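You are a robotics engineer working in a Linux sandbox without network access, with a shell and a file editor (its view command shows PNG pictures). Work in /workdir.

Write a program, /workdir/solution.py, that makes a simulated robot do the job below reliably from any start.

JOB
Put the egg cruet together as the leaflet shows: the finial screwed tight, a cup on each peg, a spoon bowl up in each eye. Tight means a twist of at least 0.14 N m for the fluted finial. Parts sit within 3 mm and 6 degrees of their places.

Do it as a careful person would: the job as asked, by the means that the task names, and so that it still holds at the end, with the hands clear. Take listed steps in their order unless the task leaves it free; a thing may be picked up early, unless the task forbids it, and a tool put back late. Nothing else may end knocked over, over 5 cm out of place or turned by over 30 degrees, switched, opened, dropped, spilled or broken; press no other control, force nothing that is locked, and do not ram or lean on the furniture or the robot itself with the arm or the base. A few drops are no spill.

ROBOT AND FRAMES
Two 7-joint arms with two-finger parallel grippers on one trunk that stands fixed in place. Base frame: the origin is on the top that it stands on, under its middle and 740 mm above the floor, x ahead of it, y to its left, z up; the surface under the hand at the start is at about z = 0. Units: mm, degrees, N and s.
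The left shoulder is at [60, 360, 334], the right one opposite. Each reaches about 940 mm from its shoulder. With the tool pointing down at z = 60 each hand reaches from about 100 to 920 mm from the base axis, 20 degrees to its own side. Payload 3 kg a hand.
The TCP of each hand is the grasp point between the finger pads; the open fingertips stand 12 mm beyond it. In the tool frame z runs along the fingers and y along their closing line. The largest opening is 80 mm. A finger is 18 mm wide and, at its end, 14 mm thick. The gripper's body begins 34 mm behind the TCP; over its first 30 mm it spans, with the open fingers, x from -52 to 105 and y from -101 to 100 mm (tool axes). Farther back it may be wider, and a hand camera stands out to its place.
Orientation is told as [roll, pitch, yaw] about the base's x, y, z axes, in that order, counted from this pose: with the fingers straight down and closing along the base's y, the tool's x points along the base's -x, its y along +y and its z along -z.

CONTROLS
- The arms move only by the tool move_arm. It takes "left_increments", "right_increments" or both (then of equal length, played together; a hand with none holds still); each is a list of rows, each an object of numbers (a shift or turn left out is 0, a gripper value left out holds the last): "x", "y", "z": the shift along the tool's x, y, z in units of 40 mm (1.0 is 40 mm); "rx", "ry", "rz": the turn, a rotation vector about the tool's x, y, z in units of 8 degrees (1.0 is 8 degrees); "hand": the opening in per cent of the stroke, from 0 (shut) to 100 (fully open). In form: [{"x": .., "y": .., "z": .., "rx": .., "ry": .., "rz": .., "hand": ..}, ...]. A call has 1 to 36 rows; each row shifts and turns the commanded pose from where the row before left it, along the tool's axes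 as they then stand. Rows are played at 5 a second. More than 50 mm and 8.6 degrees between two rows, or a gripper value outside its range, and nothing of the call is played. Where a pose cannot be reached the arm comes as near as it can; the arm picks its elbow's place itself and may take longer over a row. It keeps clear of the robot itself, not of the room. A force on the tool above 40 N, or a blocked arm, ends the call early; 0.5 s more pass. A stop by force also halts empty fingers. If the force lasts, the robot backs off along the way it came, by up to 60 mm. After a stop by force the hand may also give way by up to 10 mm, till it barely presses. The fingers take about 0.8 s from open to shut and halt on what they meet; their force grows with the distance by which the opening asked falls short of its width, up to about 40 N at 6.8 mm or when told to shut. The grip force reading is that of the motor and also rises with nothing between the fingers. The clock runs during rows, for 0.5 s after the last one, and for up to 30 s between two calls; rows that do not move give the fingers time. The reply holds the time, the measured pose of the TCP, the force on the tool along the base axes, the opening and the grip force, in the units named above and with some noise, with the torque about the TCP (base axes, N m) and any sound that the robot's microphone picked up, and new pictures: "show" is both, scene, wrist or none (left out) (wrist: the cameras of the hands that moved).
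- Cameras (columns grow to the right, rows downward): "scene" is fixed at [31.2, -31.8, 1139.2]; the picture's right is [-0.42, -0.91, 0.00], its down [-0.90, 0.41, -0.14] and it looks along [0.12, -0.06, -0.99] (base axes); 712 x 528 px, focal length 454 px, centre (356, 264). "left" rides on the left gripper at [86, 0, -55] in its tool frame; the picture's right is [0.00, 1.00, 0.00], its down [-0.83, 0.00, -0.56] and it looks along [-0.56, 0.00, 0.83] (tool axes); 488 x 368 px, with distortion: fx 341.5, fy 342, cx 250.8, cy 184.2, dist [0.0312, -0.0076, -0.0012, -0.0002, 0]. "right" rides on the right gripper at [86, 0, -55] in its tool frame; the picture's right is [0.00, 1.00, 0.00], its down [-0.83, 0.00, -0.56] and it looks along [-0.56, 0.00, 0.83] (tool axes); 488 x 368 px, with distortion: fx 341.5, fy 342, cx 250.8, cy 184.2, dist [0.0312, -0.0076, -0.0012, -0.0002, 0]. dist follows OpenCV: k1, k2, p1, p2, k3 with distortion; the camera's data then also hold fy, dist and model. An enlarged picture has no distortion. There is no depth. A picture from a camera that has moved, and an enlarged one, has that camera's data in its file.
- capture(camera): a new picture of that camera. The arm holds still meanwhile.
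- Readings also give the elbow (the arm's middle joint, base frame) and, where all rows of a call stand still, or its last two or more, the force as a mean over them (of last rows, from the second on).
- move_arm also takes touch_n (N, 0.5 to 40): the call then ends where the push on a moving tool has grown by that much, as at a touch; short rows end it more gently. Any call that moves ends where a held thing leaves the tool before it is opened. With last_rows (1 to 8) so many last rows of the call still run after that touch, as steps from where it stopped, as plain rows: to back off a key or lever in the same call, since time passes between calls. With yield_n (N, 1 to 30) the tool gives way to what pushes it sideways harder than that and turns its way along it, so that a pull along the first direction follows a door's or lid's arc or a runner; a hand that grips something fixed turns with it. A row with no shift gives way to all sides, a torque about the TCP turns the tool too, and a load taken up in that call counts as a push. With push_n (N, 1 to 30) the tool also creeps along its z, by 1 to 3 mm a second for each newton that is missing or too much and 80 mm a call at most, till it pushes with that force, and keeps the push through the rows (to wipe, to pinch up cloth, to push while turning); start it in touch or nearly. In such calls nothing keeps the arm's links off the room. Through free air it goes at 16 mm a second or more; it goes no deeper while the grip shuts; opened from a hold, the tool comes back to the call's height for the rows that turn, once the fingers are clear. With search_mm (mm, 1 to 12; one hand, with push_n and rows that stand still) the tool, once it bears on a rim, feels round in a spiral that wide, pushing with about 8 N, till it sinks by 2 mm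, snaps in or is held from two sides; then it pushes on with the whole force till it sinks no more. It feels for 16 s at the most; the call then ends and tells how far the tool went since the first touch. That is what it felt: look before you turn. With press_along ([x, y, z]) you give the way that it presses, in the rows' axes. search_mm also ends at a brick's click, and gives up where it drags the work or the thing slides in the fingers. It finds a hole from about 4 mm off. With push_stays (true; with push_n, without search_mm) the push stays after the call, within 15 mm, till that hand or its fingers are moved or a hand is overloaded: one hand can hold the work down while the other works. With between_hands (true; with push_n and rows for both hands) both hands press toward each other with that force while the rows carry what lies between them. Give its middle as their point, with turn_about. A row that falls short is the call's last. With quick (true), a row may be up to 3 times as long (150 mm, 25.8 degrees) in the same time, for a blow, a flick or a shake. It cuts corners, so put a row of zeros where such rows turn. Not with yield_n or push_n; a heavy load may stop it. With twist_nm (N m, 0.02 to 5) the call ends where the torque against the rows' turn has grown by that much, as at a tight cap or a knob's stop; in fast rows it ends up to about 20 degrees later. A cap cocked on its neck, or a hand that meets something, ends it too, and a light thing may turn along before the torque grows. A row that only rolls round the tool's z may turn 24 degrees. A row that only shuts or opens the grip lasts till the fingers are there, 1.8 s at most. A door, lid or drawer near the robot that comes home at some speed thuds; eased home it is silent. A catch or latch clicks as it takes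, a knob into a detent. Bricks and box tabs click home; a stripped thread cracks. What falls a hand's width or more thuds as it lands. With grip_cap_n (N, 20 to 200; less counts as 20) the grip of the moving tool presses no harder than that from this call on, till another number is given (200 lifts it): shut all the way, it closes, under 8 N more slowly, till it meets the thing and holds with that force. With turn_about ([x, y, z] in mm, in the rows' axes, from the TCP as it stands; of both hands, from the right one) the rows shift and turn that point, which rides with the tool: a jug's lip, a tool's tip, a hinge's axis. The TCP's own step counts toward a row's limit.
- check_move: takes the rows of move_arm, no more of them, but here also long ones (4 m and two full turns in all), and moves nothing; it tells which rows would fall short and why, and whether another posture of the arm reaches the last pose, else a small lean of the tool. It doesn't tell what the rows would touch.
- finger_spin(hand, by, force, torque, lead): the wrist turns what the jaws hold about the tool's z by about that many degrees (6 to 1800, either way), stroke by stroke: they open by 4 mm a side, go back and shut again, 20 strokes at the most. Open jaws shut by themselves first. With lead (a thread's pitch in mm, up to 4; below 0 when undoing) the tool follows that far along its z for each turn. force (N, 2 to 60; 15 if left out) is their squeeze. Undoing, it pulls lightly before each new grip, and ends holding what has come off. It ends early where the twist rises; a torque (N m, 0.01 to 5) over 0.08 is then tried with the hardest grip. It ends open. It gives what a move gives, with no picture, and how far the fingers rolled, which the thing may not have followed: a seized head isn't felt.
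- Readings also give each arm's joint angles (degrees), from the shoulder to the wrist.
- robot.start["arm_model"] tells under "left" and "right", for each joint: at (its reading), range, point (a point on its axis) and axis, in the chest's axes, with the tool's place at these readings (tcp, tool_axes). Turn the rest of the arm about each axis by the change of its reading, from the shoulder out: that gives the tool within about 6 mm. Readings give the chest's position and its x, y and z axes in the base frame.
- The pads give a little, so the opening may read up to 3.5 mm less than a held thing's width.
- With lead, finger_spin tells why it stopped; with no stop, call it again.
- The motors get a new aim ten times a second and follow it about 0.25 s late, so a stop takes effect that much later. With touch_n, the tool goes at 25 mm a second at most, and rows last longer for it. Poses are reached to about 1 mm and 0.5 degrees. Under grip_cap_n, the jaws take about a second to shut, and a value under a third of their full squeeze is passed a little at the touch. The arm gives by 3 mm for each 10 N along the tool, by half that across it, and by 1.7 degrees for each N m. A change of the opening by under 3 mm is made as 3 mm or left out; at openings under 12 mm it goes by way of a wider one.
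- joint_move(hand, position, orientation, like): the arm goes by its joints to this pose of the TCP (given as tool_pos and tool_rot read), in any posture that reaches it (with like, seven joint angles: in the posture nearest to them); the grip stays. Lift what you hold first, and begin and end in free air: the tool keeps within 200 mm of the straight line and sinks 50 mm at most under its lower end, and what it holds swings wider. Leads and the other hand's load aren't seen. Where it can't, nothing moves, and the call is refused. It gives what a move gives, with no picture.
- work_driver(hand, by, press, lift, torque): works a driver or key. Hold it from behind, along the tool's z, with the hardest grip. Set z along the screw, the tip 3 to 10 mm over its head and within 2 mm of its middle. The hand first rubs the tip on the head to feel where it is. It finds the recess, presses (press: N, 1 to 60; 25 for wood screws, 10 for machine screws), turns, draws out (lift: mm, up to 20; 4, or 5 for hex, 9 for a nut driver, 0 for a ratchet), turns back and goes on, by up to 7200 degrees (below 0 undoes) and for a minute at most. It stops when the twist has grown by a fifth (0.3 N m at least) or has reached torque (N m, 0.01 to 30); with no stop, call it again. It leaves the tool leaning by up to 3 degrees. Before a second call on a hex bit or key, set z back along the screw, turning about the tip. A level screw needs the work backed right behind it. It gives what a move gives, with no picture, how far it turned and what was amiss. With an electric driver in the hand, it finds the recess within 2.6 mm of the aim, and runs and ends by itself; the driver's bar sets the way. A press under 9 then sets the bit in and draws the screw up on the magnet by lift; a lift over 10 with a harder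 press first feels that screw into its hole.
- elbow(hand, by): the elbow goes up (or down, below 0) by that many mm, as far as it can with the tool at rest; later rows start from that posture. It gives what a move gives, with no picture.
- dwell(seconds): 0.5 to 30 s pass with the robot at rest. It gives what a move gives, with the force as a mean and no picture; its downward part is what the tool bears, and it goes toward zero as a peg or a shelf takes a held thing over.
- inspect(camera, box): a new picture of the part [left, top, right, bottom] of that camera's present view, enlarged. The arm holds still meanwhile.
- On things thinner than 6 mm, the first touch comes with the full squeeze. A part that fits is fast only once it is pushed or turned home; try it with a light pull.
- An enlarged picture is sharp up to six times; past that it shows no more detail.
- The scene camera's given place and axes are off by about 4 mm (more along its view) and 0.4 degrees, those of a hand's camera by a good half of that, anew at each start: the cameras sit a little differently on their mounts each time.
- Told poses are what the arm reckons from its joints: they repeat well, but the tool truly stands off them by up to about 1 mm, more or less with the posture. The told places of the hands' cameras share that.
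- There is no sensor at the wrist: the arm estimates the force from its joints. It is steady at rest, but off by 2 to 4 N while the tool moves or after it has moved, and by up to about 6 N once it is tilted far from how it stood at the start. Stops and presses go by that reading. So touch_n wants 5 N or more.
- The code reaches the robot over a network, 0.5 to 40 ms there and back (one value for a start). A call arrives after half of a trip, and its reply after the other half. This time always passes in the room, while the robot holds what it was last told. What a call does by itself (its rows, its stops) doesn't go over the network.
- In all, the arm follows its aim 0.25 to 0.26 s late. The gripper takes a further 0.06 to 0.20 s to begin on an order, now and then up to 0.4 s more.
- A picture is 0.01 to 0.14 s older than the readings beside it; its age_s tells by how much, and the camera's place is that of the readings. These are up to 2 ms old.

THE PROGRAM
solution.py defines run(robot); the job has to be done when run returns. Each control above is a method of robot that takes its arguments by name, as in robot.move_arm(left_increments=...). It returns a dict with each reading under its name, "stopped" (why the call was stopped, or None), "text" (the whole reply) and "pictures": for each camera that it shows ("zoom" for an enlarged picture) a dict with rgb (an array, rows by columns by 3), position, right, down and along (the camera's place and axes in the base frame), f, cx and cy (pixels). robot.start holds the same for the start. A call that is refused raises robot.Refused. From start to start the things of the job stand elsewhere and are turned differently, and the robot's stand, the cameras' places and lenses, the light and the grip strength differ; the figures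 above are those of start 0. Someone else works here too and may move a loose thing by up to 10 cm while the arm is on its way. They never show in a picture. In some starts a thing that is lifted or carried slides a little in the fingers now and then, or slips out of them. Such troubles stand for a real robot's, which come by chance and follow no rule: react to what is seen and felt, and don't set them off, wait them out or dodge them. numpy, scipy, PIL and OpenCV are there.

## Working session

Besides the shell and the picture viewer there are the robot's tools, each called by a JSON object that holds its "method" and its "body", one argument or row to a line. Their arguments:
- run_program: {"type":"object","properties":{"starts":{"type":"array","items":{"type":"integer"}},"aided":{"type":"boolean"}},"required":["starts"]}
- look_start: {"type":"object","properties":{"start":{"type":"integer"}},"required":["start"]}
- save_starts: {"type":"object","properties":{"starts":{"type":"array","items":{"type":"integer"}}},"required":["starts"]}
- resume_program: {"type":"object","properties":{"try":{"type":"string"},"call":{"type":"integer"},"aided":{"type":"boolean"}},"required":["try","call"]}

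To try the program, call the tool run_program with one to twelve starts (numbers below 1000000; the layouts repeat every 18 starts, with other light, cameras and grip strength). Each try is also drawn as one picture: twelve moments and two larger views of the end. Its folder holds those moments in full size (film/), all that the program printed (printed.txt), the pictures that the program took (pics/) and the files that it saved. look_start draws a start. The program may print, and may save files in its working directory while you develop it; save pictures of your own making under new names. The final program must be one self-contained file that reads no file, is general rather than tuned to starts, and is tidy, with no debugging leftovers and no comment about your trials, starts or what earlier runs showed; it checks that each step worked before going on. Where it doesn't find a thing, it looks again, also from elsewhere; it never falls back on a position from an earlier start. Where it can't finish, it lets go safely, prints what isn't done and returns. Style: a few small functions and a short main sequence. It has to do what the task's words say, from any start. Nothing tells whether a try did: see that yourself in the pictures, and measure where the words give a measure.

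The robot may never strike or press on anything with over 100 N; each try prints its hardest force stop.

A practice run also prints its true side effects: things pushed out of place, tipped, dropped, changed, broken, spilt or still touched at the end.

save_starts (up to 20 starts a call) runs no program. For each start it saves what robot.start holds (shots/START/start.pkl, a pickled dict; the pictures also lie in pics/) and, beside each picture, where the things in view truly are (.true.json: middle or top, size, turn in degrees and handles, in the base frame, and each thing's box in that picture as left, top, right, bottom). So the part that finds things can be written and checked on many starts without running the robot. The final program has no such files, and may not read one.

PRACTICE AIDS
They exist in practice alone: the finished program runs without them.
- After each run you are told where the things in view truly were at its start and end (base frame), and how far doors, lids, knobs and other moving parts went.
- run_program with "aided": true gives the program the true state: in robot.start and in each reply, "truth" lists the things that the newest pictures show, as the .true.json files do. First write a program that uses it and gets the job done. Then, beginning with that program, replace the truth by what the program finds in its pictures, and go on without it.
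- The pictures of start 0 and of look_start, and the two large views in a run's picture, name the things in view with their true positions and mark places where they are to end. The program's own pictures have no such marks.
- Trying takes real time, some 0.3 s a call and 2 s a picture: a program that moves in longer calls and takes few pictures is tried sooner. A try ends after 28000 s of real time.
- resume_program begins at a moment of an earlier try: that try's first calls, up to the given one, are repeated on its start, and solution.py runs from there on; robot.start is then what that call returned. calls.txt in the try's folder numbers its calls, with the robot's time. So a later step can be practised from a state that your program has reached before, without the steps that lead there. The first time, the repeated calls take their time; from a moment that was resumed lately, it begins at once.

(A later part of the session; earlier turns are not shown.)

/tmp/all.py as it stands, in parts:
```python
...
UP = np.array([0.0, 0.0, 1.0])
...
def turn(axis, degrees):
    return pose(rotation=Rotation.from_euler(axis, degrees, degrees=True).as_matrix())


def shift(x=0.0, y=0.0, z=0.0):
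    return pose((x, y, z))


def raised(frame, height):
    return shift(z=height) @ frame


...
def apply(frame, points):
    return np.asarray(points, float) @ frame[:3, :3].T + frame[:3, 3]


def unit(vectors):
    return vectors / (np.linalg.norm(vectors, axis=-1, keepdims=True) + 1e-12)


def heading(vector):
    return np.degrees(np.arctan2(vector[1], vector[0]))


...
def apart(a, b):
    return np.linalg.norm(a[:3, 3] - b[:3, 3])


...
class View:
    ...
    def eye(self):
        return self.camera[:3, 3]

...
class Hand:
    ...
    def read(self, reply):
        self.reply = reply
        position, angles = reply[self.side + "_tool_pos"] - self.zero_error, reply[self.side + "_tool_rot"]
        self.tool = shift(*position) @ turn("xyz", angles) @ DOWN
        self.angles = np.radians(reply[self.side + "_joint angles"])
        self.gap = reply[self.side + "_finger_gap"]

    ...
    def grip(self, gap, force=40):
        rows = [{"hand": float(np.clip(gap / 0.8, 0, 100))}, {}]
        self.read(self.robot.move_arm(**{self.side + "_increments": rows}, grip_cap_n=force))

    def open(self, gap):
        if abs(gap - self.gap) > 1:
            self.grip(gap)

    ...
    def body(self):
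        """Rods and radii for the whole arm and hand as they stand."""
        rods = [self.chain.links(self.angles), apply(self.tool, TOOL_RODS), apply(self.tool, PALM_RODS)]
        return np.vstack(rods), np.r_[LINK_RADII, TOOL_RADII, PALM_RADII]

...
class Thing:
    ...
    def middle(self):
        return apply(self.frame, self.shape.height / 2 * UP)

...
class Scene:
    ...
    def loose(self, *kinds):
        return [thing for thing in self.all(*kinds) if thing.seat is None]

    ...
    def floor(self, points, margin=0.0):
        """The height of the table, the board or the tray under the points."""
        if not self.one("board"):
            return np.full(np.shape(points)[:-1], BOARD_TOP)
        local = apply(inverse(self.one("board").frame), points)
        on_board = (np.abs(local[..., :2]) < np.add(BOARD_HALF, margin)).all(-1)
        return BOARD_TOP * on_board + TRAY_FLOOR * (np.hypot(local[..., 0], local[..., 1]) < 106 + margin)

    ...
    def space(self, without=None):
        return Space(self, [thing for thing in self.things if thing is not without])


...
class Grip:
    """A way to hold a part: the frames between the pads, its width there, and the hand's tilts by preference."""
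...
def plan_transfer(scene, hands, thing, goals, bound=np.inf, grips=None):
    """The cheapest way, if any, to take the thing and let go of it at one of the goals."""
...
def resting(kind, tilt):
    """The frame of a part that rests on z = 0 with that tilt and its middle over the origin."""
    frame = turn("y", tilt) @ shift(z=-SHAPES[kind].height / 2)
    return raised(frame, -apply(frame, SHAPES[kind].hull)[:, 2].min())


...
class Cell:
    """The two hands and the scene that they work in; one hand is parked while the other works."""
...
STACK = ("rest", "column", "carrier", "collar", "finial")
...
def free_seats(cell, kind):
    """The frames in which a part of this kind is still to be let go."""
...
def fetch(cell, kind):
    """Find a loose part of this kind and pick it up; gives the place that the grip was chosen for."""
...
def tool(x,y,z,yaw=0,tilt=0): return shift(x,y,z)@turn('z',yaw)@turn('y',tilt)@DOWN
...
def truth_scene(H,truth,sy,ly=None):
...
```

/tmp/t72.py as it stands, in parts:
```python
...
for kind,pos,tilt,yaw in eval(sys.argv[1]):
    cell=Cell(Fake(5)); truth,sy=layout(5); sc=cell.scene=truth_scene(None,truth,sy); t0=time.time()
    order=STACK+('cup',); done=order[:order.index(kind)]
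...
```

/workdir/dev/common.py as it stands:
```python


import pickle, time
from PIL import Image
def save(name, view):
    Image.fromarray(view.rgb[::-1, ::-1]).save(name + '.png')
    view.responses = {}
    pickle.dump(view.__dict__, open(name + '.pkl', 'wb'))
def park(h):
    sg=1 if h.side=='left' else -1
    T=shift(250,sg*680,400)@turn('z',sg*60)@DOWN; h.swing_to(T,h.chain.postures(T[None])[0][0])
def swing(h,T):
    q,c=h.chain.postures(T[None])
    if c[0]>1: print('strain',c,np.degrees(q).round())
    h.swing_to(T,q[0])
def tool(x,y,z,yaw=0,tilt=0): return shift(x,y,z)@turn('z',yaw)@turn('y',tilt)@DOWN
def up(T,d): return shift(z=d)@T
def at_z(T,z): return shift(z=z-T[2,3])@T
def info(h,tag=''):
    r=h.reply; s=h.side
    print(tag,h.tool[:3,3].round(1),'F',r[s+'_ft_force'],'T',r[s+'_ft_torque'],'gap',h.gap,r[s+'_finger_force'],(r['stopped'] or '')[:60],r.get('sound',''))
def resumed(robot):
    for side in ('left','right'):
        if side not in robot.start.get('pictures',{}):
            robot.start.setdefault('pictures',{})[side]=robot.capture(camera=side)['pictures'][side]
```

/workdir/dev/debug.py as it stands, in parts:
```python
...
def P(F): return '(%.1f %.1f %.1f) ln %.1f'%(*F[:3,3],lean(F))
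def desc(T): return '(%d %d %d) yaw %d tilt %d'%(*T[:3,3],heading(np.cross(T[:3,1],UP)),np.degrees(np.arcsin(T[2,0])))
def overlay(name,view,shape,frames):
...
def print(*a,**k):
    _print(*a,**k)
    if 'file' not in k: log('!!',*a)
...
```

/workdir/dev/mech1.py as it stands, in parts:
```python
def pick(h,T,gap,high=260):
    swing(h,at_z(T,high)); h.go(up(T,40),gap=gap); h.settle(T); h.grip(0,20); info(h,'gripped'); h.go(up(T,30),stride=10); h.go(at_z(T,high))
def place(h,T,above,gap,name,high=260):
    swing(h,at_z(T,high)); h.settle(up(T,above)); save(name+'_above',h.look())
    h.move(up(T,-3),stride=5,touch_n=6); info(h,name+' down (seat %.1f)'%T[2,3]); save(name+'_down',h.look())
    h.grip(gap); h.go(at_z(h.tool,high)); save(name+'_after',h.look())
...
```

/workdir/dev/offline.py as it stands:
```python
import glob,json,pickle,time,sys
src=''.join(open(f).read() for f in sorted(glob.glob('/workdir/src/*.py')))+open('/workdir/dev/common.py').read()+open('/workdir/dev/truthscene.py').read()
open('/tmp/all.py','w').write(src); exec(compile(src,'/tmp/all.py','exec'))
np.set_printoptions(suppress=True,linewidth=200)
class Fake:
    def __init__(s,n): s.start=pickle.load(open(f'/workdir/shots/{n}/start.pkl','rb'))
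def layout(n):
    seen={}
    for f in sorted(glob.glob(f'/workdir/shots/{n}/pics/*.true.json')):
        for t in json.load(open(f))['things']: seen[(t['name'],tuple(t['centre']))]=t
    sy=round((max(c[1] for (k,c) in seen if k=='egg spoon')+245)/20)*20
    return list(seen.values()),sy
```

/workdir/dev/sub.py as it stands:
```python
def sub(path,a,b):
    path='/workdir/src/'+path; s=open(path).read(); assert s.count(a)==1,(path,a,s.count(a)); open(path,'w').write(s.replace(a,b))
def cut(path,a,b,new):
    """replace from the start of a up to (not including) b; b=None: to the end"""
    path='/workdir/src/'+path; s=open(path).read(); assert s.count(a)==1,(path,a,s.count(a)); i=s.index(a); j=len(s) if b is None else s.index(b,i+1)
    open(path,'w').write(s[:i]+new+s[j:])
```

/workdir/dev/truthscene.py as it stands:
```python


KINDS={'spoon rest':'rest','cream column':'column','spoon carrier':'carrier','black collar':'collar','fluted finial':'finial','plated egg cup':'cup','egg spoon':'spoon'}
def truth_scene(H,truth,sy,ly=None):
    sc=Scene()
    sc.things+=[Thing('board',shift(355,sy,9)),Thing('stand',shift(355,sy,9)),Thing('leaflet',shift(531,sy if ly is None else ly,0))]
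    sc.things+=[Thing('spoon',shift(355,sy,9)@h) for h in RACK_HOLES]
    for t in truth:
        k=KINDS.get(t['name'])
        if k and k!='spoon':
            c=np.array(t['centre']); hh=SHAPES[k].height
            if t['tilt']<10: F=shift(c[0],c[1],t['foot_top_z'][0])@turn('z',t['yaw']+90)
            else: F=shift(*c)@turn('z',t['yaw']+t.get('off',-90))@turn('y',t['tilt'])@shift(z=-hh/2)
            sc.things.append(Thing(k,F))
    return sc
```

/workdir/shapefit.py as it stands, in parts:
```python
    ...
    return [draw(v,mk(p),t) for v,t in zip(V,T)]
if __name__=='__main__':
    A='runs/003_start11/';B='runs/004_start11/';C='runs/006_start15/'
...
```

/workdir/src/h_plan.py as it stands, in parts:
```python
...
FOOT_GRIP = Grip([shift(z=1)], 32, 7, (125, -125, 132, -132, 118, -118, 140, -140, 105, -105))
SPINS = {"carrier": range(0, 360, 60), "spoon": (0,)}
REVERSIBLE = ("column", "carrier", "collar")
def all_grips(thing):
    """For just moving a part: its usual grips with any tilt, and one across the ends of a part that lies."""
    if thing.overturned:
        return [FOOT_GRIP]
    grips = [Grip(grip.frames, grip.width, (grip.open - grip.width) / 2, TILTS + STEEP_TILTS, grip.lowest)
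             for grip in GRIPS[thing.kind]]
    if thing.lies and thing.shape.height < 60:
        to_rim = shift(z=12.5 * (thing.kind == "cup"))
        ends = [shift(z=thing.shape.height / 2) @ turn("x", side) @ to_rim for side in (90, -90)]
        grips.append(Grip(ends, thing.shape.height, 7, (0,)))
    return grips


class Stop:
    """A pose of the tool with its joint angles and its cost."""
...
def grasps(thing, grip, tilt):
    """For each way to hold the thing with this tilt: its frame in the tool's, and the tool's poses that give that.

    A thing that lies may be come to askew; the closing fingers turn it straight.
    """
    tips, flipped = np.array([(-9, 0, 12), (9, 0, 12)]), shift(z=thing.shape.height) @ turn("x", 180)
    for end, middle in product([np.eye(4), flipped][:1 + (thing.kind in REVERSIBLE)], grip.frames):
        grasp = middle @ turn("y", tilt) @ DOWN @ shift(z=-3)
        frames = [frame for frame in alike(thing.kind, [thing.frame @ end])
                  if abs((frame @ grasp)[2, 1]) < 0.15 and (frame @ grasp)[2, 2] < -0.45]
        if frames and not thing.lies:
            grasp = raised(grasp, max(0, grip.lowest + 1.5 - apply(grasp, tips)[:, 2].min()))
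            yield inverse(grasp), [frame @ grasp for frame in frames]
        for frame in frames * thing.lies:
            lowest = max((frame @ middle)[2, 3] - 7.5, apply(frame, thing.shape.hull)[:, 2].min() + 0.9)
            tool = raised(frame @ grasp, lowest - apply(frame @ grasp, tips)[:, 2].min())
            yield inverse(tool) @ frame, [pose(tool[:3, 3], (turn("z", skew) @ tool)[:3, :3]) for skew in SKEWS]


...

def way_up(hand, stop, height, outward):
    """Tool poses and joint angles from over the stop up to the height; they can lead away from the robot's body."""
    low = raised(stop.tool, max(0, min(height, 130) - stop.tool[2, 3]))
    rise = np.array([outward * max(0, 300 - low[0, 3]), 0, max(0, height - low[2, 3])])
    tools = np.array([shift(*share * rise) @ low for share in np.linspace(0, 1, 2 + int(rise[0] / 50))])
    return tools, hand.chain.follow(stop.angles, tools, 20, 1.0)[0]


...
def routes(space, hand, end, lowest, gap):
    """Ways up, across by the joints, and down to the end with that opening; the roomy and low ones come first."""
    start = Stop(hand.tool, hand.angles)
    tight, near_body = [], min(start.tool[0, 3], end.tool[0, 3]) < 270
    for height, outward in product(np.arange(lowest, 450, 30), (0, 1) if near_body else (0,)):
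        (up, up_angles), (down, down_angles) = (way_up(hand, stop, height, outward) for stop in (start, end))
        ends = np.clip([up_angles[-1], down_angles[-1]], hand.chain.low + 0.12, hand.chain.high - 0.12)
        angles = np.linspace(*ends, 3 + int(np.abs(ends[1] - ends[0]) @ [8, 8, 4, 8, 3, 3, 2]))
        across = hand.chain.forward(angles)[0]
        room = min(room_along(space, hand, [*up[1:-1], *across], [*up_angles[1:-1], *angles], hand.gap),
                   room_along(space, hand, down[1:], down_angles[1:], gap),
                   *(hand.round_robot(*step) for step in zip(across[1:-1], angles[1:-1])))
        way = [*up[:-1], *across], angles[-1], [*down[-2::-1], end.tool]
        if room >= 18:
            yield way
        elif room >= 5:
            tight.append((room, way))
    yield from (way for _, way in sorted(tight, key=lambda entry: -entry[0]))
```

```bash
cd /workdir && cat dev/data.py | head -60; nproc; grep -h "left the tool\|not in the fingers" runs/04[02]_start*/log.txt runs/038*/log.txt | grep -v '!! Trying anew: the [a-z]* hand' | cut -c1-170; echo; grep -h -A6 "left the tool;" runs/04[02]_start*/log.txt runs/038*/log.txt | grep "drop \|identify" | cut -c1-120
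```

```text
exec(open('/workdir/dev/offline.py').read())
sys.path.insert(0,'/workdir'); from mont import mont
def surveys(which=None):
    for f in sorted(glob.glob('/workdir/runs/02[12]_start*/survey.pkl')):
        n=int(f.split('start')[1].split('/')[0])
        if which is None or n in which: yield n,pickle.load(open(f,'rb'))
def mkview(d,shot):
    tag,p,T,q,g=shot; v=View(p,d['err']); v.tool=v.told@inverse(d['mount'])
    for box in corners(finger_boxes(g)): v.block(apply(v.tool,box),0.7*v.scale(v.tool[:3,3]))
    return v
def draw(im,v,shape,frame,col=(0,255,255)):
    pts,_=placed_outline(v,shape,frame)
    for x,y in v.project(pts).round().astype(int):
        if 0<=x<im.shape[1] and 0<=y<im.shape[0]: im[y,x]=col
    return im
def bgr(v): return np.ascontiguousarray(v.rgb[...,::-1])
def pic(path):
    d=json.load(open(path+'.json')); d['rgb']=np.array(Image.open(path+'.png').convert('RGB')); return d
def saved(path):
    d,frames=pickle.load(open(path,'rb'))
    v=View(dict(rgb=d['rgb'],right=d['told'][:3,0],down=d['told'][:3,1],along=d['told'][:3,2],position=d['told'][:3,3],f=d['focal'][0],fy=d['focal'][1],cx=d['centre'][0]+.5,cy=d['centre'][1]+.5))
    v.camera,v.blocked,v.tool=d['camera'],d['blocked'].copy(),d.get('tool'); return v,frames
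def crop(v,c,r,items=(),size=360):
    p=v.project(np.array(c,float)); r=v.scale(np.array(c,float))*r; z=size/(2*r)
    im=cv2.warpAffine(bgr(v),np.array([[z,0,-(p[0]-r)*z],[0,z,-(p[1]-r)*z]]),(size,size),flags=cv2.INTER_CUBIC)
    for shape,F in items:
        pts,dd=placed_outline(v,shape,F); w=v.nearest_edges(pts,dd,max(1,.3*v.scale(pts.mean(0))))[2]
        for (x,y),ww in zip((v.project(pts)-(p-r))*z,w): cv2.circle(im,(int(x+.5),int(y+.5)),1,(0,255,255) if ww>.4 else (0,0,255),-1)
    return im
2
[496 1003s]   * move_arm row 4 (left hand): the held thing left the tool;   [344.3, 154.6, 165.0] F [-1.5, -1.3, 0.3] gap 15.1
[559 1101s]   * move_arm row 4 (right hand): the held thing left the tool;   [268.7, 186.7, 84.6] F [-0.4, 2.0, -3.2] gap 28.8
[559 1101s] !! Trying anew: the cup is not in the fingers (opening 28.8 mm)
[537 1089s]   * move_arm row 4 (left hand): the held thing left the tool;   [546.3, 227.5, 172.7] F [-0.1, -2.2, 2.5] gap 29.6
[232 435s]   * move_arm row 4 (left hand): the held thing left the tool;   [461.8, -214.2, 51.4] F [-1.0, -0.2, -0.8] gap 56.6
[232 435s] !! Trying anew: the carrier is not in the fingers (opening 56.6 mm)
[618 1231s]   * move_arm row 5 (right hand): the held thing left the tool;   [78.2, 191.2, 150.7] F [-0.9, 0.1, -2.3] gap 16.0
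[340 587s]   * move_arm row 3 (right hand): the held thing left the tool;   [453.4, -437.0, 156.7] F [-0.3, 0.6, 1.2] gap 12.8
[159 297s]   * move_arm row 4 (right hand): the held thing left the tool;   [487.3, 55.9, 171.3] F [1.5, 2.1, -1.5] gap 0.5
[485 984s]   * move_arm row 4 (left hand): the held thing left the tool;   [404.4, 355.5, 85.9] F [-0.6, 1.1, 1.1] gap 31.0
[485 984s] !! Trying anew: the cup is not in the fingers (opening 31.0 mm)
[515 1031s]   * move_arm row 4 (left hand): the held thing left the tool;   [413.4, 345.3, 161.6] F [-0.1, 1.7, 0.0] gap 26.4
[121 250s]   * move_arm row 4 (left hand): the held thing left the tool;   [450.2, 138.6, 71.2] F [1.1, 1.7, -0.6] gap 9.0
[121 250s] !! Trying anew: the rest is not in the fingers (opening 9.0 mm)
[152 294s]   * move_arm row 17 (left hand): the held thing left the tool;   [356.2, -21.8, 220.6] F [1.4, 3.5, -0.7] gap 4.7
[154 295s] !! Trying anew: the rest is not in the fingers (opening 0.0 mm)
[104 212s]   * move_arm row 4 (left hand): the held thing left the tool;   [450.5, 38.8, 70.7] F [-2.4, -1.5, 0.3] gap 2.2
[104 212s] !! Trying anew: the rest is not in the fingers (opening 2.2 mm)

[499 1007s] drop [('cup', [342.0, 156.0, 140.0])] cpu 0
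[504 1011s] identify [349. 148.] -> ('cup', [344.6, 155.5, 36.0], 0) cpu 3
[562 1106s] drop [('cup', [267.0, 185.0, 61.0])] cpu 0
[567 1110s] identify [262. 193.] -> ('cup', [267.6, 185.4, 36.0], 0) cpu 3
[540 1093s] drop [('cup', [549.0, 224.0, 154.0])] cpu 0
[589 1198s] identify [489. 277.] -> ('cup', [510.0, 263.5, 19.5], 72) cpu 3
[601 1221s] drop [('cup', [510.0, 264.0, 19.0])] cpu 0
[234 438s] drop [('carrier', [462.0, -214.0, 42.0])] cpu 0
[239 443s] identify [ 459. -228.] -> ('carrier', [462.7, -214.9, 17.0], 0) cpu 10
[262 495s] identify [ 27. 199.] -> ('cup', [29.0, 192.2, 27.0], 0) cpu 2
[621 1236s] drop [('cup', [77.0, 192.0, 128.0])] cpu 0
[626 1243s] identify [ 48. 246.] -> ('cup', [35.7, 227.5, 19.4], 85) cpu 8
[343 591s] drop [('finial', [452.0, -438.0, 149.0])] cpu 0
[348 596s] identify [ 448. -457.] -> ('finial', [454.4, -437.8, 21.6], 90) cpu 8
[162 302s] drop [('column', [489.0, 54.0, 168.0])] cpu 0
[169 308s] identify [484.  47.] -> ('column', [484.8, 48.4, 29.0], 0) cpu 5
[488 988s] drop [('cup', [403.0, 356.0, 61.0])] cpu 0
[493 992s] identify [406. 349.] -> ('cup', [401.7, 355.9, 36.0], 0) cpu 7
[518 1035s] drop [('cup', [412.0, 345.0, 137.0])] cpu 0
[524 1038s] identify [405. 348.] -> ('cup', [402.1, 354.1, 36.0], 0) cpu 7
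[124 255s] drop [('rest', [450.0, 140.0, 50.0])] cpu 0
[130 260s] identify [452. 140.] -> ('rest', [452.2, 139.9, 24.1], 0) cpu 2
[170 318s] drop [('rest', [355.0, -20.0, 40.0])] cpu 0
[107 217s] drop [('rest', [451.0, 41.0, 49.0])] cpu 0
[112 222s] identify [450.  39.] -> ('rest', [449.9, 39.6, 24.1], 0) cpu 2
```

```bash
cd /workdir && cat dev/offline.py && sed -n 1,200p /tmp/t74.py | head -40
```

```text
import glob,json,pickle,time,sys
src=''.join(open(f).read() for f in sorted(glob.glob('/workdir/src/*.py')))+open('/workdir/dev/common.py').read()+open('/workdir/dev/truthscene.py').read()
open('/tmp/all.py','w').write(src); exec(compile(src,'/tmp/all.py','exec'))
np.set_printoptions(suppress=True,linewidth=200)
class Fake:
    def __init__(s,n): s.start=pickle.load(open(f'/workdir/shots/{n}/start.pkl','rb'))
def layout(n):
    seen={}
    for f in sorted(glob.glob(f'/workdir/shots/{n}/pics/*.true.json')):
        for t in json.load(open(f))['things']: seen[(t['name'],tuple(t['centre']))]=t
    sy=round((max(c[1] for (k,c) in seen if k=='egg spoon')+245)/20)*20
    return list(seen.values()),sy
exec(open('/workdir/dev/data.py').read())
import re
ims=[]; cell=Cell(Fake(5))
def scene(run,sy,kind):
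    L=[l for l in open('/workdir/runs/%s/log.txt'%run) if 'find_leaflet' in l][-1]; p=np.array(re.search(r'\((.*?)\)',L)[1].split(),float)
    sc=Scene(); st=shift(355,sy,9); sc.things=[Thing('stand',st),Thing('board',st),Thing('leaflet',shift(*p))]; sc.strayed={kind}; return sc
def scan(run,sy,P,kind,first,nmax):
    n=0; sc=scene(run,sy,kind); errs={}
    for f in sorted(glob.glob('/workdir/runs/%s/pics/*.json'%run),key=lambda f:int(f.split('/')[-1].split('_')[0])):
        if 'true' in f or int(f.split('/')[-1].split('_')[0])<first: continue
        d=json.load(open(f))
        if 'position' not in d: continue
        ax=np.array([d[k] for k in('right','down','along')]).T; loc=(P-d['position'])@ax; px=loc[:2]/loc[2]*d['f']+[d['cx'],d['cy']]
        if d['f']>600 and loc[2]>330 and (abs(px-[244,184])<[110,90]).all():
            v=View(pic(f[:-5])); hide_surroundings(v,sc,cell.hands,280,0); hide(v,sc.things,.5); t0=time.time()
            c=v.ground(np.array([244,184.]),P[2]); r=identify(v,sc,c); g=r and Fit([v],r.shape,r.frame)
            print(f[-14:],c.round(),r and (r.kind,r.middle.round(),round(lean(r.frame)),'%.2f %.2f %.0f'%(g.share,g.shown,g.evidence)),'%.0fs'%(time.time()-t0),flush=True)
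            n+=1
            if n>=nmax: break
if sys.argv[1]=='a':
    scan('041_start155',-20,np.array([523,-95,12.]),'column',210,6)
    v,fr=saved('/workdir/runs/041_start150/o218_sees_rest.pkl'); sc=scene('041_start150',-120,'rest'); sc.may_lean=lambda t:True; t=Thing('rest',fr[0])
    for z in (9,12.2):
        t.frame[2,3]=z; g=refit(v,sc,t,8); print(g.frame[:3,3].round(1),round(g.share,2),round(g.evidence))
else: scan('041_start153',-120,np.array([432,-54,44.]),'rest',120,8)
```

```bash
cd /workdir && cat dev/truthscene.py; cat dev/common.py | head -30; ls shots | tr '\n' ' '; grep -h "truly" runs/042_start157/printed.txt | head -2 | cut -c1-100; ls runs/042_start157 | grep -v "^o[0-9]"
```

```text
KINDS={'spoon rest':'rest','cream column':'column','spoon carrier':'carrier','black collar':'collar','fluted finial':'finial','plated egg cup':'cup','egg spoon':'spoon'}
def truth_scene(H,truth,sy,ly=None):
    sc=Scene()
    sc.things+=[Thing('board',shift(355,sy,9)),Thing('stand',shift(355,sy,9)),Thing('leaflet',shift(531,sy if ly is None else ly,0))]
    sc.things+=[Thing('spoon',shift(355,sy,9)@h) for h in RACK_HOLES]
    for t in truth:
        k=KINDS.get(t['name'])
        if k and k!='spoon':
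            c=np.array(t['centre']); hh=SHAPES[k].height
            if t['tilt']<10: F=shift(c[0],c[1],t['foot_top_z'][0])@turn('z',t['yaw']+90)
            else: F=shift(*c)@turn('z',t['yaw']+t.get('off',-90))@turn('y',t['tilt'])@shift(z=-hh/2)
            sc.things.append(Thing(k,F))
    return sc


import pickle, time
from PIL import Image
def save(name, view):
    Image.fromarray(view.rgb[::-1, ::-1]).save(name + '.png')
    view.responses = {}
    pickle.dump(view.__dict__, open(name + '.pkl', 'wb'))
def park(h):
    sg=1 if h.side=='left' else -1
    T=shift(250,sg*680,400)@turn('z',sg*60)@DOWN; h.swing_to(T,h.chain.postures(T[None])[0][0])
def swing(h,T):
    q,c=h.chain.postures(T[None])
    if c[0]>1: print('strain',c,np.degrees(q).round())
    h.swing_to(T,q[0])
def tool(x,y,z,yaw=0,tilt=0): return shift(x,y,z)@turn('z',yaw)@turn('y',tilt)@DOWN
def up(T,d): return shift(z=d)@T
def at_z(T,z): return shift(z=z-T[2,3])@T
def info(h,tag=''):
    r=h.reply; s=h.side
    print(tag,h.tool[:3,3].round(1),'F',r[s+'_ft_force'],'T',r[s+'_ft_torque'],'gap',h.gap,r[s+'_finger_force'],(r['stopped'] or '')[:60],r.get('sound',''))
def resumed(robot):
    for side in ('left','right'):
        if side not in robot.start.get('pictures',{}):
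            robot.start.setdefault('pictures',{})[side]=robot.capture(camera=side)['pictures'][side]
0 1 10 11 12 13 14 15 16 17 2 3 4 5 6 7 8 9 calls.txt
film
film.png
log.txt
pics
printed.txt
solution.py
```

```bash
mkdir -p /workdir/mc && cd /workdir && cat > dev/mc.py <<'E'
# offline: can the planner take a part that fell near where it was picked?  usage: mc.py first last | mc.py seeds a,b,c
exec(open('/workdir/dev/data.py').read())
def desc(T): return '(%d %d %d) yaw %d tilt %d'%(*T[:3,3],heading(np.cross(T[:3,1],UP)),np.degrees(np.arcsin(T[2,0])))
Cell.approach=lambda *a,**k:True
LOGS=[]
def take(cell,plan):
    cell.plan=plan; LOGS.append('%s %s %.1f w%.0f %s'%(plan.thing.kind,plan.hand.side,plan.cost,plan.grip.width,desc(plan.pick.tool)))
def set_down(cell,hand,frames):
    t=cell.plan.thing; t.frame=cell.plan.place.tool@cell.plan.hold
    if t.kind=='rest' and t.lies: t.frame=shift(*t.middle[:2],9)
if os.path.exists('/workdir/dev/mc_extra.py') if (os:=__import__('os')) else 0: exec(open('/workdir/dev/mc_extra.py').read())
Cell.search=Cell.survey=Cell.look_over=lambda *a:None
TILT={'cup':[83]*7+[0,180],'rest':[0,180],'column':[90,90,0],'collar':[90,0],'finial':[90],'carrier':[0]}
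def case(seed):
    rng=np.random.default_rng(seed); n=seed%18
    cell=Cell(Fake(n)); truth,sy=layout(n); sc=cell.scene=truth_scene(None,truth,sy)
    uniq=[]
    for t in sc.things:
        if not any(u.kind==t.kind and apart(u.frame,t.frame)<15 for u in uniq): uniq.append(t)
    sc.things=uniq
    order=STACK+('cup',); loose=sc.loose(*order); part=loose[rng.integers(len(loose))]; kind=part.kind; done=order[:order.index(kind)]
    sc.things=[t for t in sc.things if t.kind not in done]
    for k in done:
        t=Thing(k,np.eye(4)); sc.things.append(t); t.frame=t.seat=free_seats(cell,k)[0]
    if kind=='cup':
        cups=sorted(sc.loose('cup'),key=lambda thing:(not thing.lies,-round(thing.middle[0]/30),-thing.middle[1]))
        for c in cups[:cups.index(part)]: s=free_seats(cell,'cup'); c.frame=c.seat=s[rng.integers(len(s))]
    home=part.middle.copy(); toward=unit(np.array([355,sy,0])-home*[1,1,0])
    for _ in range(500):
        p=home*[1,1,0]+np.r_[rng.normal(0,28,2),0]+toward*rng.uniform(0,40); tilt=rng.choice(TILT[kind]); yaw=rng.uniform(0,360)
        part.frame=shift(*p[:2],sc.floor(p))@turn('z',yaw)@resting(kind,tilt); pts=apply(part.frame,part.shape.skin)
        if np.ptp(sc.floor(pts))>0 or sc.space(part).tree.query(pts)[0].min()<2.5 or (pts[:,0]>528).any() and (np.abs(pts[:,1]-sy)<212).any(): continue
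        if min(np.hypot(pts[:,0]-x,pts[:,1]-y).min()-r for x,y,r in((0,0,62),(60,360,100),(60,-360,100)))>0: break
    sc.strayed={kind}
    return cell,part,'%d L%d %s %s tilt %d yaw %d'%(seed,n,kind,p[:2].round(),tilt,yaw)
if __name__=='__main__' and len(sys.argv)>1:
  for seed in (map(int,sys.argv[2].split(',')) if sys.argv[1]=='seeds' else range(int(sys.argv[1]),int(sys.argv[2]))):
    cell,part,text=case(seed); LOGS.clear(); t0=time.time(); ok=False
    try:
        for _ in range(7):
            goal=fetch(cell,part.kind); t=cell.plan.thing; t.frame=t.seat=min(free_seats(cell,t.kind),key=lambda s:apart(s,goal))
            if t is part: ok=True; break
    except Trouble as e: LOGS.append(str(e))
    print('OK ' if ok else 'BAD',text,'%.0fs'%(time.time()-t0),' | '.join(LOGS[-3:]),flush=True)
E
export OMP_NUM_THREADS=1 OPENBLAS_NUM_THREADS=1
(timeout 560 python3 dev/mc.py 0 200 > mc/a.txt 2>&1 &) ; sleep 2; timeout 555 python3 dev/mc.py 200 400 > mc/b.txt 2>&1; cat mc/a.txt mc/b.txt | grep -c OK; cat mc/a.txt mc/b.txt | grep -v "^OK" | cut -c1-200
```

```text
172
```

```bash
cd /workdir && wc -l mc/*.txt; cat mc/a.txt mc/b.txt | awk '{print}' | grep " | .* | " | cut -c1-220 | head -20; tail -3 mc/a.txt | cut -c1-200
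```

```text
   69 mc/a.txt
  103 mc/b.txt
  172 total
OK  1 L1 cup [375.  74.] tilt 180 yaw 152 6s cup right 0.4 w43 (109 75 51) yaw 4 tilt 45 | cup left 0.7 w32 (377 74 68) yaw 17 tilt 61 | cup right 1.5 w43 (391 220 38) yaw 0 tilt -23
OK  3 L3 cup [479. 248.] tilt 83 yaw 278 4s cup left 0.2 w43 (418 250 60) yaw 8 tilt 38 | cup left 0.3 w43 (492 195 60) yaw -73 tilt 37 | cup right 0.2 w43 (482 225 38) yaw 98 tilt -23
OK  4 L4 cup [544. 323.] tilt 180 yaw 218 9s cup right 0.3 w43 (268 187 60) yaw 35 tilt 45 | cup left 0.6 w32 (546 322 59) yaw -6 tilt 61 | cup right 0.7 w43 (412 220 37) yaw 0 tilt -13
OK  5 L5 cup [327. 302.] tilt 83 yaw 147 37s cup right 0.3 w43 (285 188 60) yaw 45 tilt 45 | cup right 0.0 w54 (326 297 46) yaw -122 tilt 14 | cup left 1.9 w43 (426 340 38) yaw -120 tilt -37
OK  8 L8 cup [352. 310.] tilt 180 yaw 140 7s cup right 0.4 w43 (168 135 51) yaw -4 tilt 44 | cup left 0.6 w32 (354 309 68) yaw -9 tilt 61 | cup right 6.6 w43 (391 320 38) yaw 180 tilt 23
OK  12 L12 cup [399. 254.] tilt 180 yaw 82 6s cup right 0.2 w43 (258 74 60) yaw 45 tilt 45 | cup left 0.6 w32 (400 255 68) yaw -142 tilt -55 | cup right 2.9 w43 (391 220 38) yaw 0 tilt -23
OK  15 L15 cup [472. 414.] tilt 180 yaw 89 34s cup left 0.5 w32 (474 414 68) yaw -165 tilt -55 | cup left 0.2 w54 (416 427 46) yaw -90 tilt -29 | cup right 2.4 w43 (346 399 38) yaw 120 tilt -30
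OK  17 L17 cup [358. 268.] tilt 83 yaw 154 39s cup left 1.9 w43 (231 377 59) yaw 8 tilt 51 | cup right 0.0 w54 (361 270 46) yaw 64 tilt 14 | cup left 3.7 w43 (403 340 38) yaw -60 tilt -38
OK  18 L0 cup [448. 137.] tilt 180 yaw 203 56s cup left 0.6 w32 (449 138 68) yaw -141 tilt -55 | cup right 0.0 w54 (416 224 46) yaw 90 tilt 14 | cup left 4.0 w43 (402 199 37) yaw -120 tilt 52
OK  20 L2 cup [299. 221.] tilt 180 yaw 230 5s cup right 0.1 w43 (332 104 60) yaw 64 tilt 44 | cup left 0.6 w32 (301 220 68) yaw -24 tilt 61 | cup right 0.8 w43 (392 220 37) yaw 0 tilt -13
OK  41 L5 cup [336. 272.] tilt 83 yaw 184 35s cup right 0.4 w43 (271 359 60) yaw -15 tilt 45 | cup right 0.0 w54 (338 268 46) yaw 94 tilt -14 | cup left 2.7 w43 (426 340 38) yaw -120 tilt -38
OK  44 L8 cup [363. 237.] tilt 180 yaw 58 7s cup left 0.5 w43 (167 134 51) yaw -33 tilt 45 | cup left 0.6 w32 (365 235 68) yaw -31 tilt 61 | cup right 6.6 w43 (391 320 38) yaw 180 tilt 23
OK  206 L8 cup [261. 346.] tilt 180 yaw 305 33s cup left 0.6 w32 (263 345 68) yaw -9 tilt 61 | cup right 0.0 w54 (416 315 46) yaw 89 tilt -14 | cup left 2.7 w43 (426 340 38) yaw -120 tilt -37
OK  216 L0 cup [398. 201.] tilt 180 yaw 197 6s cup right 1.7 w43 (131 157 51) yaw -23 tilt 44 | cup left 0.6 w32 (400 200 68) yaw -12 tilt 62 | cup right 0.8 w43 (392 220 37) yaw 0 tilt -13
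OK  227 L11 cup [270. 100.] tilt 83 yaw 19 13s cup right 0.4 w43 (138 104 51) yaw 2 tilt 45 | cup right 0.0 w54 (267 99 45) yaw 109 tilt 0 | cup left 0.4 w43 (426 339 38) yaw -120 tilt -23
OK  235 L1 cup [424. 226.] tilt 180 yaw 251 5s cup right 0.4 w43 (109 75 51) yaw 4 tilt 45 | cup left 0.5 w32 (426 224 68) yaw 161 tilt -54 | cup right 1.5 w43 (391 220 38) yaw 0 tilt -23
OK  249 L15 cup [563. 511.] tilt 180 yaw 310 36s cup left 0.6 w32 (565 511 59) yaw 10 tilt 61 | cup left 0.2 w54 (416 427 46) yaw -90 tilt -29 | cup right 2.4 w43 (346 399 38) yaw 120 tilt -31
OK  256 L4 cup [255. 165.] tilt 180 yaw 79 8s cup left 4.3 w43 (121 242 50) yaw -65 tilt 59 | cup left 0.6 w32 (256 162 68) yaw -40 tilt 61 | cup right 2.9 w43 (391 220 38) yaw 0 tilt -23
OK  260 L8 cup [544. 274.] tilt 180 yaw 192 8s cup right 0.5 w43 (168 135 51) yaw -4 tilt 44 | cup left 0.7 w32 (545 275 59) yaw 42 tilt 61 | cup right 6.6 w43 (391 320 38) yaw 180 tilt 23
OK  261 L9 cup [167. 243.] tilt 83 yaw 112 19s cup right 1.2 w43 (144 156 51) yaw -13 tilt 44 | cup right 4.2 w54 (177 246 35) yaw 22 tilt 44 | cup right 1.0 w43 (403 199 38) yaw 59 tilt -31
OK  66 L12 finial [ 363. -321.] tilt 90 yaw 170 8s finial right 0.4 w40 (363 -318 28) yaw 80 tilt 44 | finial right 0.6 w25 (453 -462 28) yaw 59 tilt -30
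OK  67 L13 cup [398. 205.] tilt 83 yaw 155 1s cup right 1.6 w43 (378 214 36) yaw -24 tilt -3
OK  68 L14 cup [172. 183.] tilt 83 yaw 189 13s cup right 0.8 w54 (174 175 37) yaw -80 tilt 29 | cup right 0.4 w43 (403 200 37) yaw 59 tilt -13
```

```bash
cd /workdir && cat > /tmp/t80.py <<'E'
import sys
mode=sys.argv.pop()
exec(open('/workdir/dev/mc.py').read())
if mode=='wide':
    SKEWS=np.array([0,10,-10,20,-20,30,-30,40,-40])
    _ag=all_grips
    def all_grips(thing):
        g=_ag(thing)
        return g+[Grip(x.frames,x.width,(80-x.width)/2,x.tilts,x.lowest) for x in g]
for pos in [(35,228),(60,190),(20,170),(100,240)]:
  for yaw in range(0,360,45):
    cell=Cell(Fake(13)); truth,sy=layout(13); sc=cell.scene=truth_scene(None,truth,sy)
    sc.things=[t for t in sc.things if t.kind not in STACK+('cup',)]
    for k in STACK:
        t=Thing(k,np.eye(4)); sc.things.append(t); t.frame=t.seat=free_seats(cell,k)[0]
    t=Thing('cup',shift(*pos,0)@turn('z',yaw)@resting('cup',83)); sc.things.append(t); t0=time.time()
    fr=[shift(340,250,9)@turn('z',y)@resting('cup',83) for y in range(0,360,60)]
    p=plan_transfer(sc,cell.hands,t,fr,np.inf,all_grips(t))
    print(mode,pos,yaw,p.thing and '%s %.1f w%d o%d %s'%(p.hand.side,p.cost,p.grip.width,p.grip.open,desc(p.pick.tool)),'%.0fs'%(time.time()-t0),flush=True)
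E
export OMP_NUM_THREADS=1 OPENBLAS_NUM_THREADS=1
(timeout 570 python3 /tmp/t80.py now > mc/p1.txt 2>&1 &); sleep 2; timeout 565 python3 /tmp/t80.py wide > mc/p2.txt 2>&1; paste mc/p1.txt mc/p2.txt | cut -c1-170
```

```text
now (35, 228) 0 None 2s	wide (35, 228) 0 left 21.0 w43 o80 (59 228 28) yaw -40 tilt 53 7s
now (35, 228) 45 left 11.5 w54 o68 (43 217 31) yaw -34 tilt 59 2s	wide (35, 228) 45 left 11.5 w54 o80 (43 217 31) yaw -34 tilt 59 6s
now (35, 228) 90 left 12.2 w54 o68 (21 227 31) yaw -170 tilt 59 2s	wide (35, 228) 90 left 11.7 w54 o80 (21 227 31) yaw -170 tilt 59 6s
now (35, 228) 135 None 2s	wide (35, 228) 135 left 16.8 w54 o80 (26 217 31) yaw -165 tilt 59 6s
now (35, 228) 180 left 12.8 w43 o59 (10 228 28) yaw -160 tilt 52 2s	wide (35, 228) 180 left 12.7 w43 o80 (10 228 28) yaw -160 tilt 52 5s
now (35, 228) 225 left 7.1 w54 o68 (45 219 31) yaw -45 tilt 59 2s	wide (35, 228) 225 left 7.1 w54 o80 (45 219 31) yaw -45 tilt 59 5s
now (35, 228) 270 left 13.3 w54 o68 (21 228 31) yaw -170 tilt 59 2s	wide (35, 228) 270 left 11.5 w54 o80 (21 228 31) yaw -160 tilt 59 6s
now (35, 228) 315 left 12.0 w43 o59 (52 210 28) yaw -35 tilt 53 2s	wide (35, 228) 315 left 12.0 w43 o59 (52 210 28) yaw -35 tilt 53 5s
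now (60, 190) 0 left 11.1 w43 o59 (84 190 28) yaw -9 tilt 53 2s	wide (60, 190) 0 left 11.1 w43 o59 (84 190 28) yaw -9 tilt 53 5s
now (60, 190) 45 left 12.9 w54 o68 (68 179 31) yaw -24 tilt 59 3s	wide (60, 190) 45 left 10.8 w54 o80 (68 179 31) yaw -24 tilt 59 6s
now (60, 190) 90 left 9.1 w54 o68 (73 189 31) yaw -10 tilt 59 2s	wide (60, 190) 90 left 8.6 w54 o80 (73 189 31) yaw -10 tilt 59 5s
now (60, 190) 135 left 17.5 w43 o59 (46 203 29) yaw -35 tilt 52 2s	wide (60, 190) 135 left 17.5 w43 o59 (46 203 29) yaw -35 tilt 52 6s
now (60, 190) 180 left 13.7 w43 o59 (35 190 28) yaw 180 tilt 53 2s	wide (60, 190) 180 left 13.7 w43 o59 (35 190 28) yaw 180 tilt 53 6s
now (60, 190) 225 left 8.5 w54 o68 (68 183 35) yaw -45 tilt 44 2s	wide (60, 190) 225 left 8.5 w54 o68 (68 183 35) yaw -45 tilt 44 6s
now (60, 190) 270 left 10.7 w54 o68 (73 190 31) yaw -10 tilt 59 3s	wide (60, 190) 270 left 9.9 w54 o80 (73 190 31) yaw -20 tilt 59 6s
now (60, 190) 315 left 13.2 w43 o59 (77 172 28) yaw -25 tilt 52 3s	wide (60, 190) 315 left 13.1 w43 o80 (77 172 28) yaw -25 tilt 52 6s
now (20, 170) 0 left 11.8 w43 o59 (44 170 28) yaw -9 tilt 53 2s	wide (20, 170) 0 left 11.8 w43 o59 (44 170 28) yaw -9 tilt 53 5s
now (20, 170) 45 left 23.2 w54 o68 (9 178 31) yaw 155 tilt 59 2s	wide (20, 170) 45 left 18.9 w54 o80 (9 178 31) yaw 165 tilt 59 7s
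now (20, 170) 90 left 5.2 w54 o68 (6 169 31) yaw 179 tilt 59 2s	wide (20, 170) 90 left 5.2 w54 o80 (6 169 31) yaw 179 tilt 59 5s
now (20, 170) 135 None 2s	wide (20, 170) 135 left 21.0 w43 o80 (2 187 28) yaw 175 tilt 53 7s
now (20, 170) 180 left 6.0 w43 o59 (-4 170 28) yaw 180 tilt 53 2s	wide (20, 170) 180 left 6.0 w43 o80 (-4 170 28) yaw 180 tilt 53 4s
now (20, 170) 225 left 22.0 w54 o68 (28 163 35) yaw -25 tilt 44 2s	wide (20, 170) 225 left 18.8 w54 o80 (28 163 35) yaw -25 tilt 44 7s
now (20, 170) 270 left 3.9 w54 o68 (6 170 31) yaw 180 tilt 59 2s	wide (20, 170) 270 left 3.9 w54 o68 (6 170 31) yaw 180 tilt 59 5s
now (20, 170) 315 None 2s	wide (20, 170) 315 left 24.6 w54 o80 (11 163 35) yaw -175 tilt 44 7s
now (100, 240) 0 left 10.7 w43 o59 (124 240 28) yaw -9 tilt 53 2s	wide (100, 240) 0 left 10.7 w43 o59 (124 240 28) yaw -9 tilt 53 5s
now (100, 240) 45 left 1.8 w54 o68 (108 229 31) yaw -44 tilt 59 2s	wide (100, 240) 45 left 1.8 w54 o80 (108 229 31) yaw -44 tilt 59 4s
now (100, 240) 90 right 9.2 w54 o68 (113 239 31) yaw 0 tilt 59 2s	wide (100, 240) 90 right 9.2 w54 o80 (113 239 31) yaw 0 tilt 59 5s
now (100, 240) 135 right 13.7 w43 o59 (85 254 29) yaw 145 tilt -37 2s	wide (100, 240) 135 right 13.7 w43 o80 (85 254 29) yaw 145 tilt -37 5s
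now (100, 240) 180 left 18.0 w54 o68 (100 226 31) yaw -70 tilt 59 2s	wide (100, 240) 180 left 14.4 w54 o80 (100 226 31) yaw -70 tilt 59 6s
now (100, 240) 225 left 1.9 w54 o68 (110 231 31) yaw -45 tilt 59 2s	wide (100, 240) 225 left 1.9 w54 o80 (110 231 31) yaw -45 tilt 59 4s
now (100, 240) 270 right 8.7 w43 o59 (99 216 29) yaw -90 tilt 37 2s	wide (100, 240) 270 right 8.7 w43 o59 (99 216 29) yaw -90 tilt 37 4s
now (100, 240) 315 left 4.0 w43 o59 (117 222 28) yaw -45 tilt 53 2s	wide (100, 240) 315 left 4.0 w43 o80 (117 222 28) yaw -45 tilt 53 3s
```

```bash
cd /workdir && cp -r src /tmp/src_042 && python3 - <<'E'
import sys; sys.path.insert(0,'dev')
from sub import sub
f='src/h_plan.py'
sub(f,'''def way_up(hand, stop, height, outward):
    """Tool poses and joint angles from over the stop up to the height; they can lead away from the robot's body."""
    low = raised(stop.tool, max(0, min(height, 130) - stop.tool[2, 3]))
    rise = np.array([outward * max(0, 300 - low[0, 3]), 0, max(0, height - low[2, 3])])
''','''def way_up(hand, stop, height, bend):
    """Tool poses and joint angles from over the stop up to the height; above the bend they lead away from the body."""
    low = raised(stop.tool, max(0, min(height, bend, 130) - stop.tool[2, 3]))
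    rise = np.array([np.isfinite(bend) * max(0, 300 - low[0, 3]), 0, max(0, height - low[2, 3])])
''')
sub(f,'''    start = Stop(hand.tool, hand.angles)
    tight, near_body = [], min(start.tool[0, 3], end.tool[0, 3]) < 270
    for height, outward in product(np.arange(lowest, 450, 30), (0, 1) if near_body else (0,)):
        (up, up_angles), (down, down_angles) = (way_up(hand, stop, height, outward) for stop in (start, end))
''','''    start, tight = Stop(hand.tool, hand.angles), []
    near_body, cornered = min(start.tool[0, 3], end.tool[0, 3]) < 270, bool(hand.held and start.tool[0, 3] < 180)
    for height, bend in product(np.arange(lowest, 450, 30), [0] * cornered + [np.inf] + [130] * int(near_body)):
        (up, up_angles), (down, down_angles) = (way_up(hand, stop, height, bend) for stop in (start, end))
''')
sub(f,'''SPINS = {''','''RIM_GRIP = Grip([shift(z=21) @ turn("x", side) @ shift(z=31) for side in (90, -90)], 8, 9, (0,))
SPINS = {''')
sub(f,'''        return [FOOT_GRIP]
''','''        return [FOOT_GRIP] + [RIM_GRIP] * (thing.kind == "rest")
''')
sub(f,'''if abs((frame @ grasp)[2, 1]) < 0.15 and''','''if abs((frame @ grasp)[2, 1]) < (0.7 if grip is RIM_GRIP else 0.15) and''')
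E
grep -n "DROPPED\|TRUTH spoon rest\|Giving\|drop " runs/041_start153/log.txt | head; grep -n "DROPPED\|TRUTH cream\|Giving" runs/041_start155/log.txt | head; sed -n 105,125p runs/041_start153/calls.txt | cut -c1-120
sed -i 's/Fake(5)); truth,sy=layout(5)/Fake(5)); truth,sy=layout(5)/' /tmp/t72.py; timeout 500 python3 /tmp/t72.py "[('rest',(432,46),72,y) for y in (30,120,210,300)]+[('rest',(440,200),100,30),('rest',(440,200),55,30)]"
```

```text
21:[119 259s] DROPPED rest row 20 of 28 (391 -87 216) yaw -67 tilt 49 gap 0.0
23:[121 261s] drop [('rest', [391.0, -86.0, 195.0])] cpu 0
24:[125 268s] TRUTH spoon rest [432.0, -54.0, 44.0] tilt 72 yaw -149.0
38:[353 1278s] DROPPED column row 5 of 13 (428 116 99) yaw -23 tilt 14 gap 0.0
40:[356 1283s] drop [('column', [428.0, 117.0, 95.0])] cpu 0
240:[1045 2505s] !! Giving up: the rest could not be taken. Not done: rest, column, carrier, collar, finial, tightening the finial, cup, cup, cup, cup, cup, cup, spoon, spoon, spoon, spoon, spoon, spoon.
21:[106 220s] DROPPED rest row 13 of 19 (376 5 218) yaw -63 tilt 51 gap 0.0
41:[188 375s] TRUTH cream column [454.0, -359.0, 29.0] tilt 0 yaw 155.0
45:[206 401s] DROPPED column row 19 of 23 (355 -17 198) yaw 60 tilt 60 gap 0.0
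52:[227 433s] TRUTH cream column [523.0, -95.0, 12.0] tilt 90 yaw 3.0
59:[560 1312s] !! Giving up: no loose column was found. Not done: column, carrier, collar, finial, tightening the finial, cup, cup, cup, cup, cup, cup, spoon, spoon, spoon, spoon, spoon, spoon.
105 235.4 s move_arm
106 237.3 s move_arm
107 237.4 s check_move
108 238.9 s move_arm
109 238.9 s inspect
110 240.6 s move_arm
111 241.3 s move_arm
112 244.2 s move_arm
113 245.5 s move_arm
114 246.8 s move_arm
115 248.2 s move_arm
116 249.7 s move_arm
117 251.0 s move_arm
118 251.7 s check_move
119 258.6 s move_arm
120 259.9 s move_arm
121 261.0 s move_arm
122 261.3 s check_move
123 264.8 s move_arm
124 266.3 s move_arm
125 267.8 s move_arm
rest (432, 46) 72 30 -20
  take column [488.  55.  29.] left 2.3 w 22 (488 54 33) yaw -12 tilt 14 -> (435 179 33) yaw -45 tilt 14 lean 0 5s
  take finial [ 497. -115.   22.] left 0.6 w 40.0 (495 -115 29) yaw -142 tilt 30 -> (455 -355 27) yaw -90 tilt -15 lean 90 8s
the rest could not be taken 10s
rest (432, 46) 72 120 -20
  take column [488.  55.  29.] left 2.4 w 22 (488 54 33) yaw -12 tilt 14 -> (435 159 33) yaw -45 tilt 14 lean 0 5s
  take finial [ 497. -115.   22.] left 0.6 w 40.0 (495 -115 29) yaw -142 tilt 30 -> (455 -355 27) yaw -90 tilt -15 lean 90 8s
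the rest could not be taken 10s
rest (432, 46) 72 210 -20
  take column [488.  55.  29.] right 2.3 w 22 (488 55 33) yaw 16 tilt 14 -> (455 -360 33) yaw 0 tilt 14 lean 0 5s
  take finial [ 497. -115.   22.] left 0.7 w 40.0 (495 -115 29) yaw -142 tilt 30 -> (435 162 28) yaw -90 tilt 0 lean 90 9s
the rest could not be taken 11s
rest (432, 46) 72 300 -20
  take column [488.  55.  29.] right 2.4 w 22 (488 54 33) yaw -12 tilt 14 -> (455 -360 33) yaw 0 tilt 14 lean 0 5s
the rest could not be taken 7s
rest (440, 200) 100 30 -20
  take rest [440. 200.  49.] right 0.6 w 32 (427 192 58) yaw -150 tilt 18 -> (471 -360 51) yaw 0 tilt 35 lean 83 1s
  take rest [ 455. -360.   24.] right 4.0 w 18.6 (455 -362 44) yaw -75 tilt 52 -> (356 -17 61) yaw 59 tilt 52 lean 0 3s
rest (440, 200) 55 30 -20
  take cup [400. 280.  36.] right 0.5 w 43 (401 279 60) yaw -26 tilt 38 -> (456 -360 60) yaw 0 tilt 38 lean 0 6s
  take cup [334. 292.  36.] left 0.4 w 43 (335 291 60) yaw -10 tilt 37 -> (336 279 60) yaw -15 tilt 38 lean 0 8s
  take cup [284. 187.  36.] left 0.2 w 43 (285 185 60) yaw -28 tilt 45 -> (256 178 60) yaw -45 tilt 45 lean 0 9s
  take cup [549. 223.  18.] left 0.3 w 54.0 (551 230 35) yaw -93 tilt -29 -> (356 148 44) yaw -90 tilt 29 lean 83 13s
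the rest could not be taken 13sTraceback (most recent call last):
  File "<stdin>", line 4, in <module>
  File "/workdir/dev/sub.py", line 2, in sub
    path='/workdir/src/'+path; s=open(path).read(); assert s.count(a)==1,(path,a,s.count(a)); open(path,'w').write(s.replace(a,b))
                                 ~~~~^^^^^^
FileNotFoundError: [Errno 2] No such file or directory: '/workdir/src/src/h_plan.py'
```

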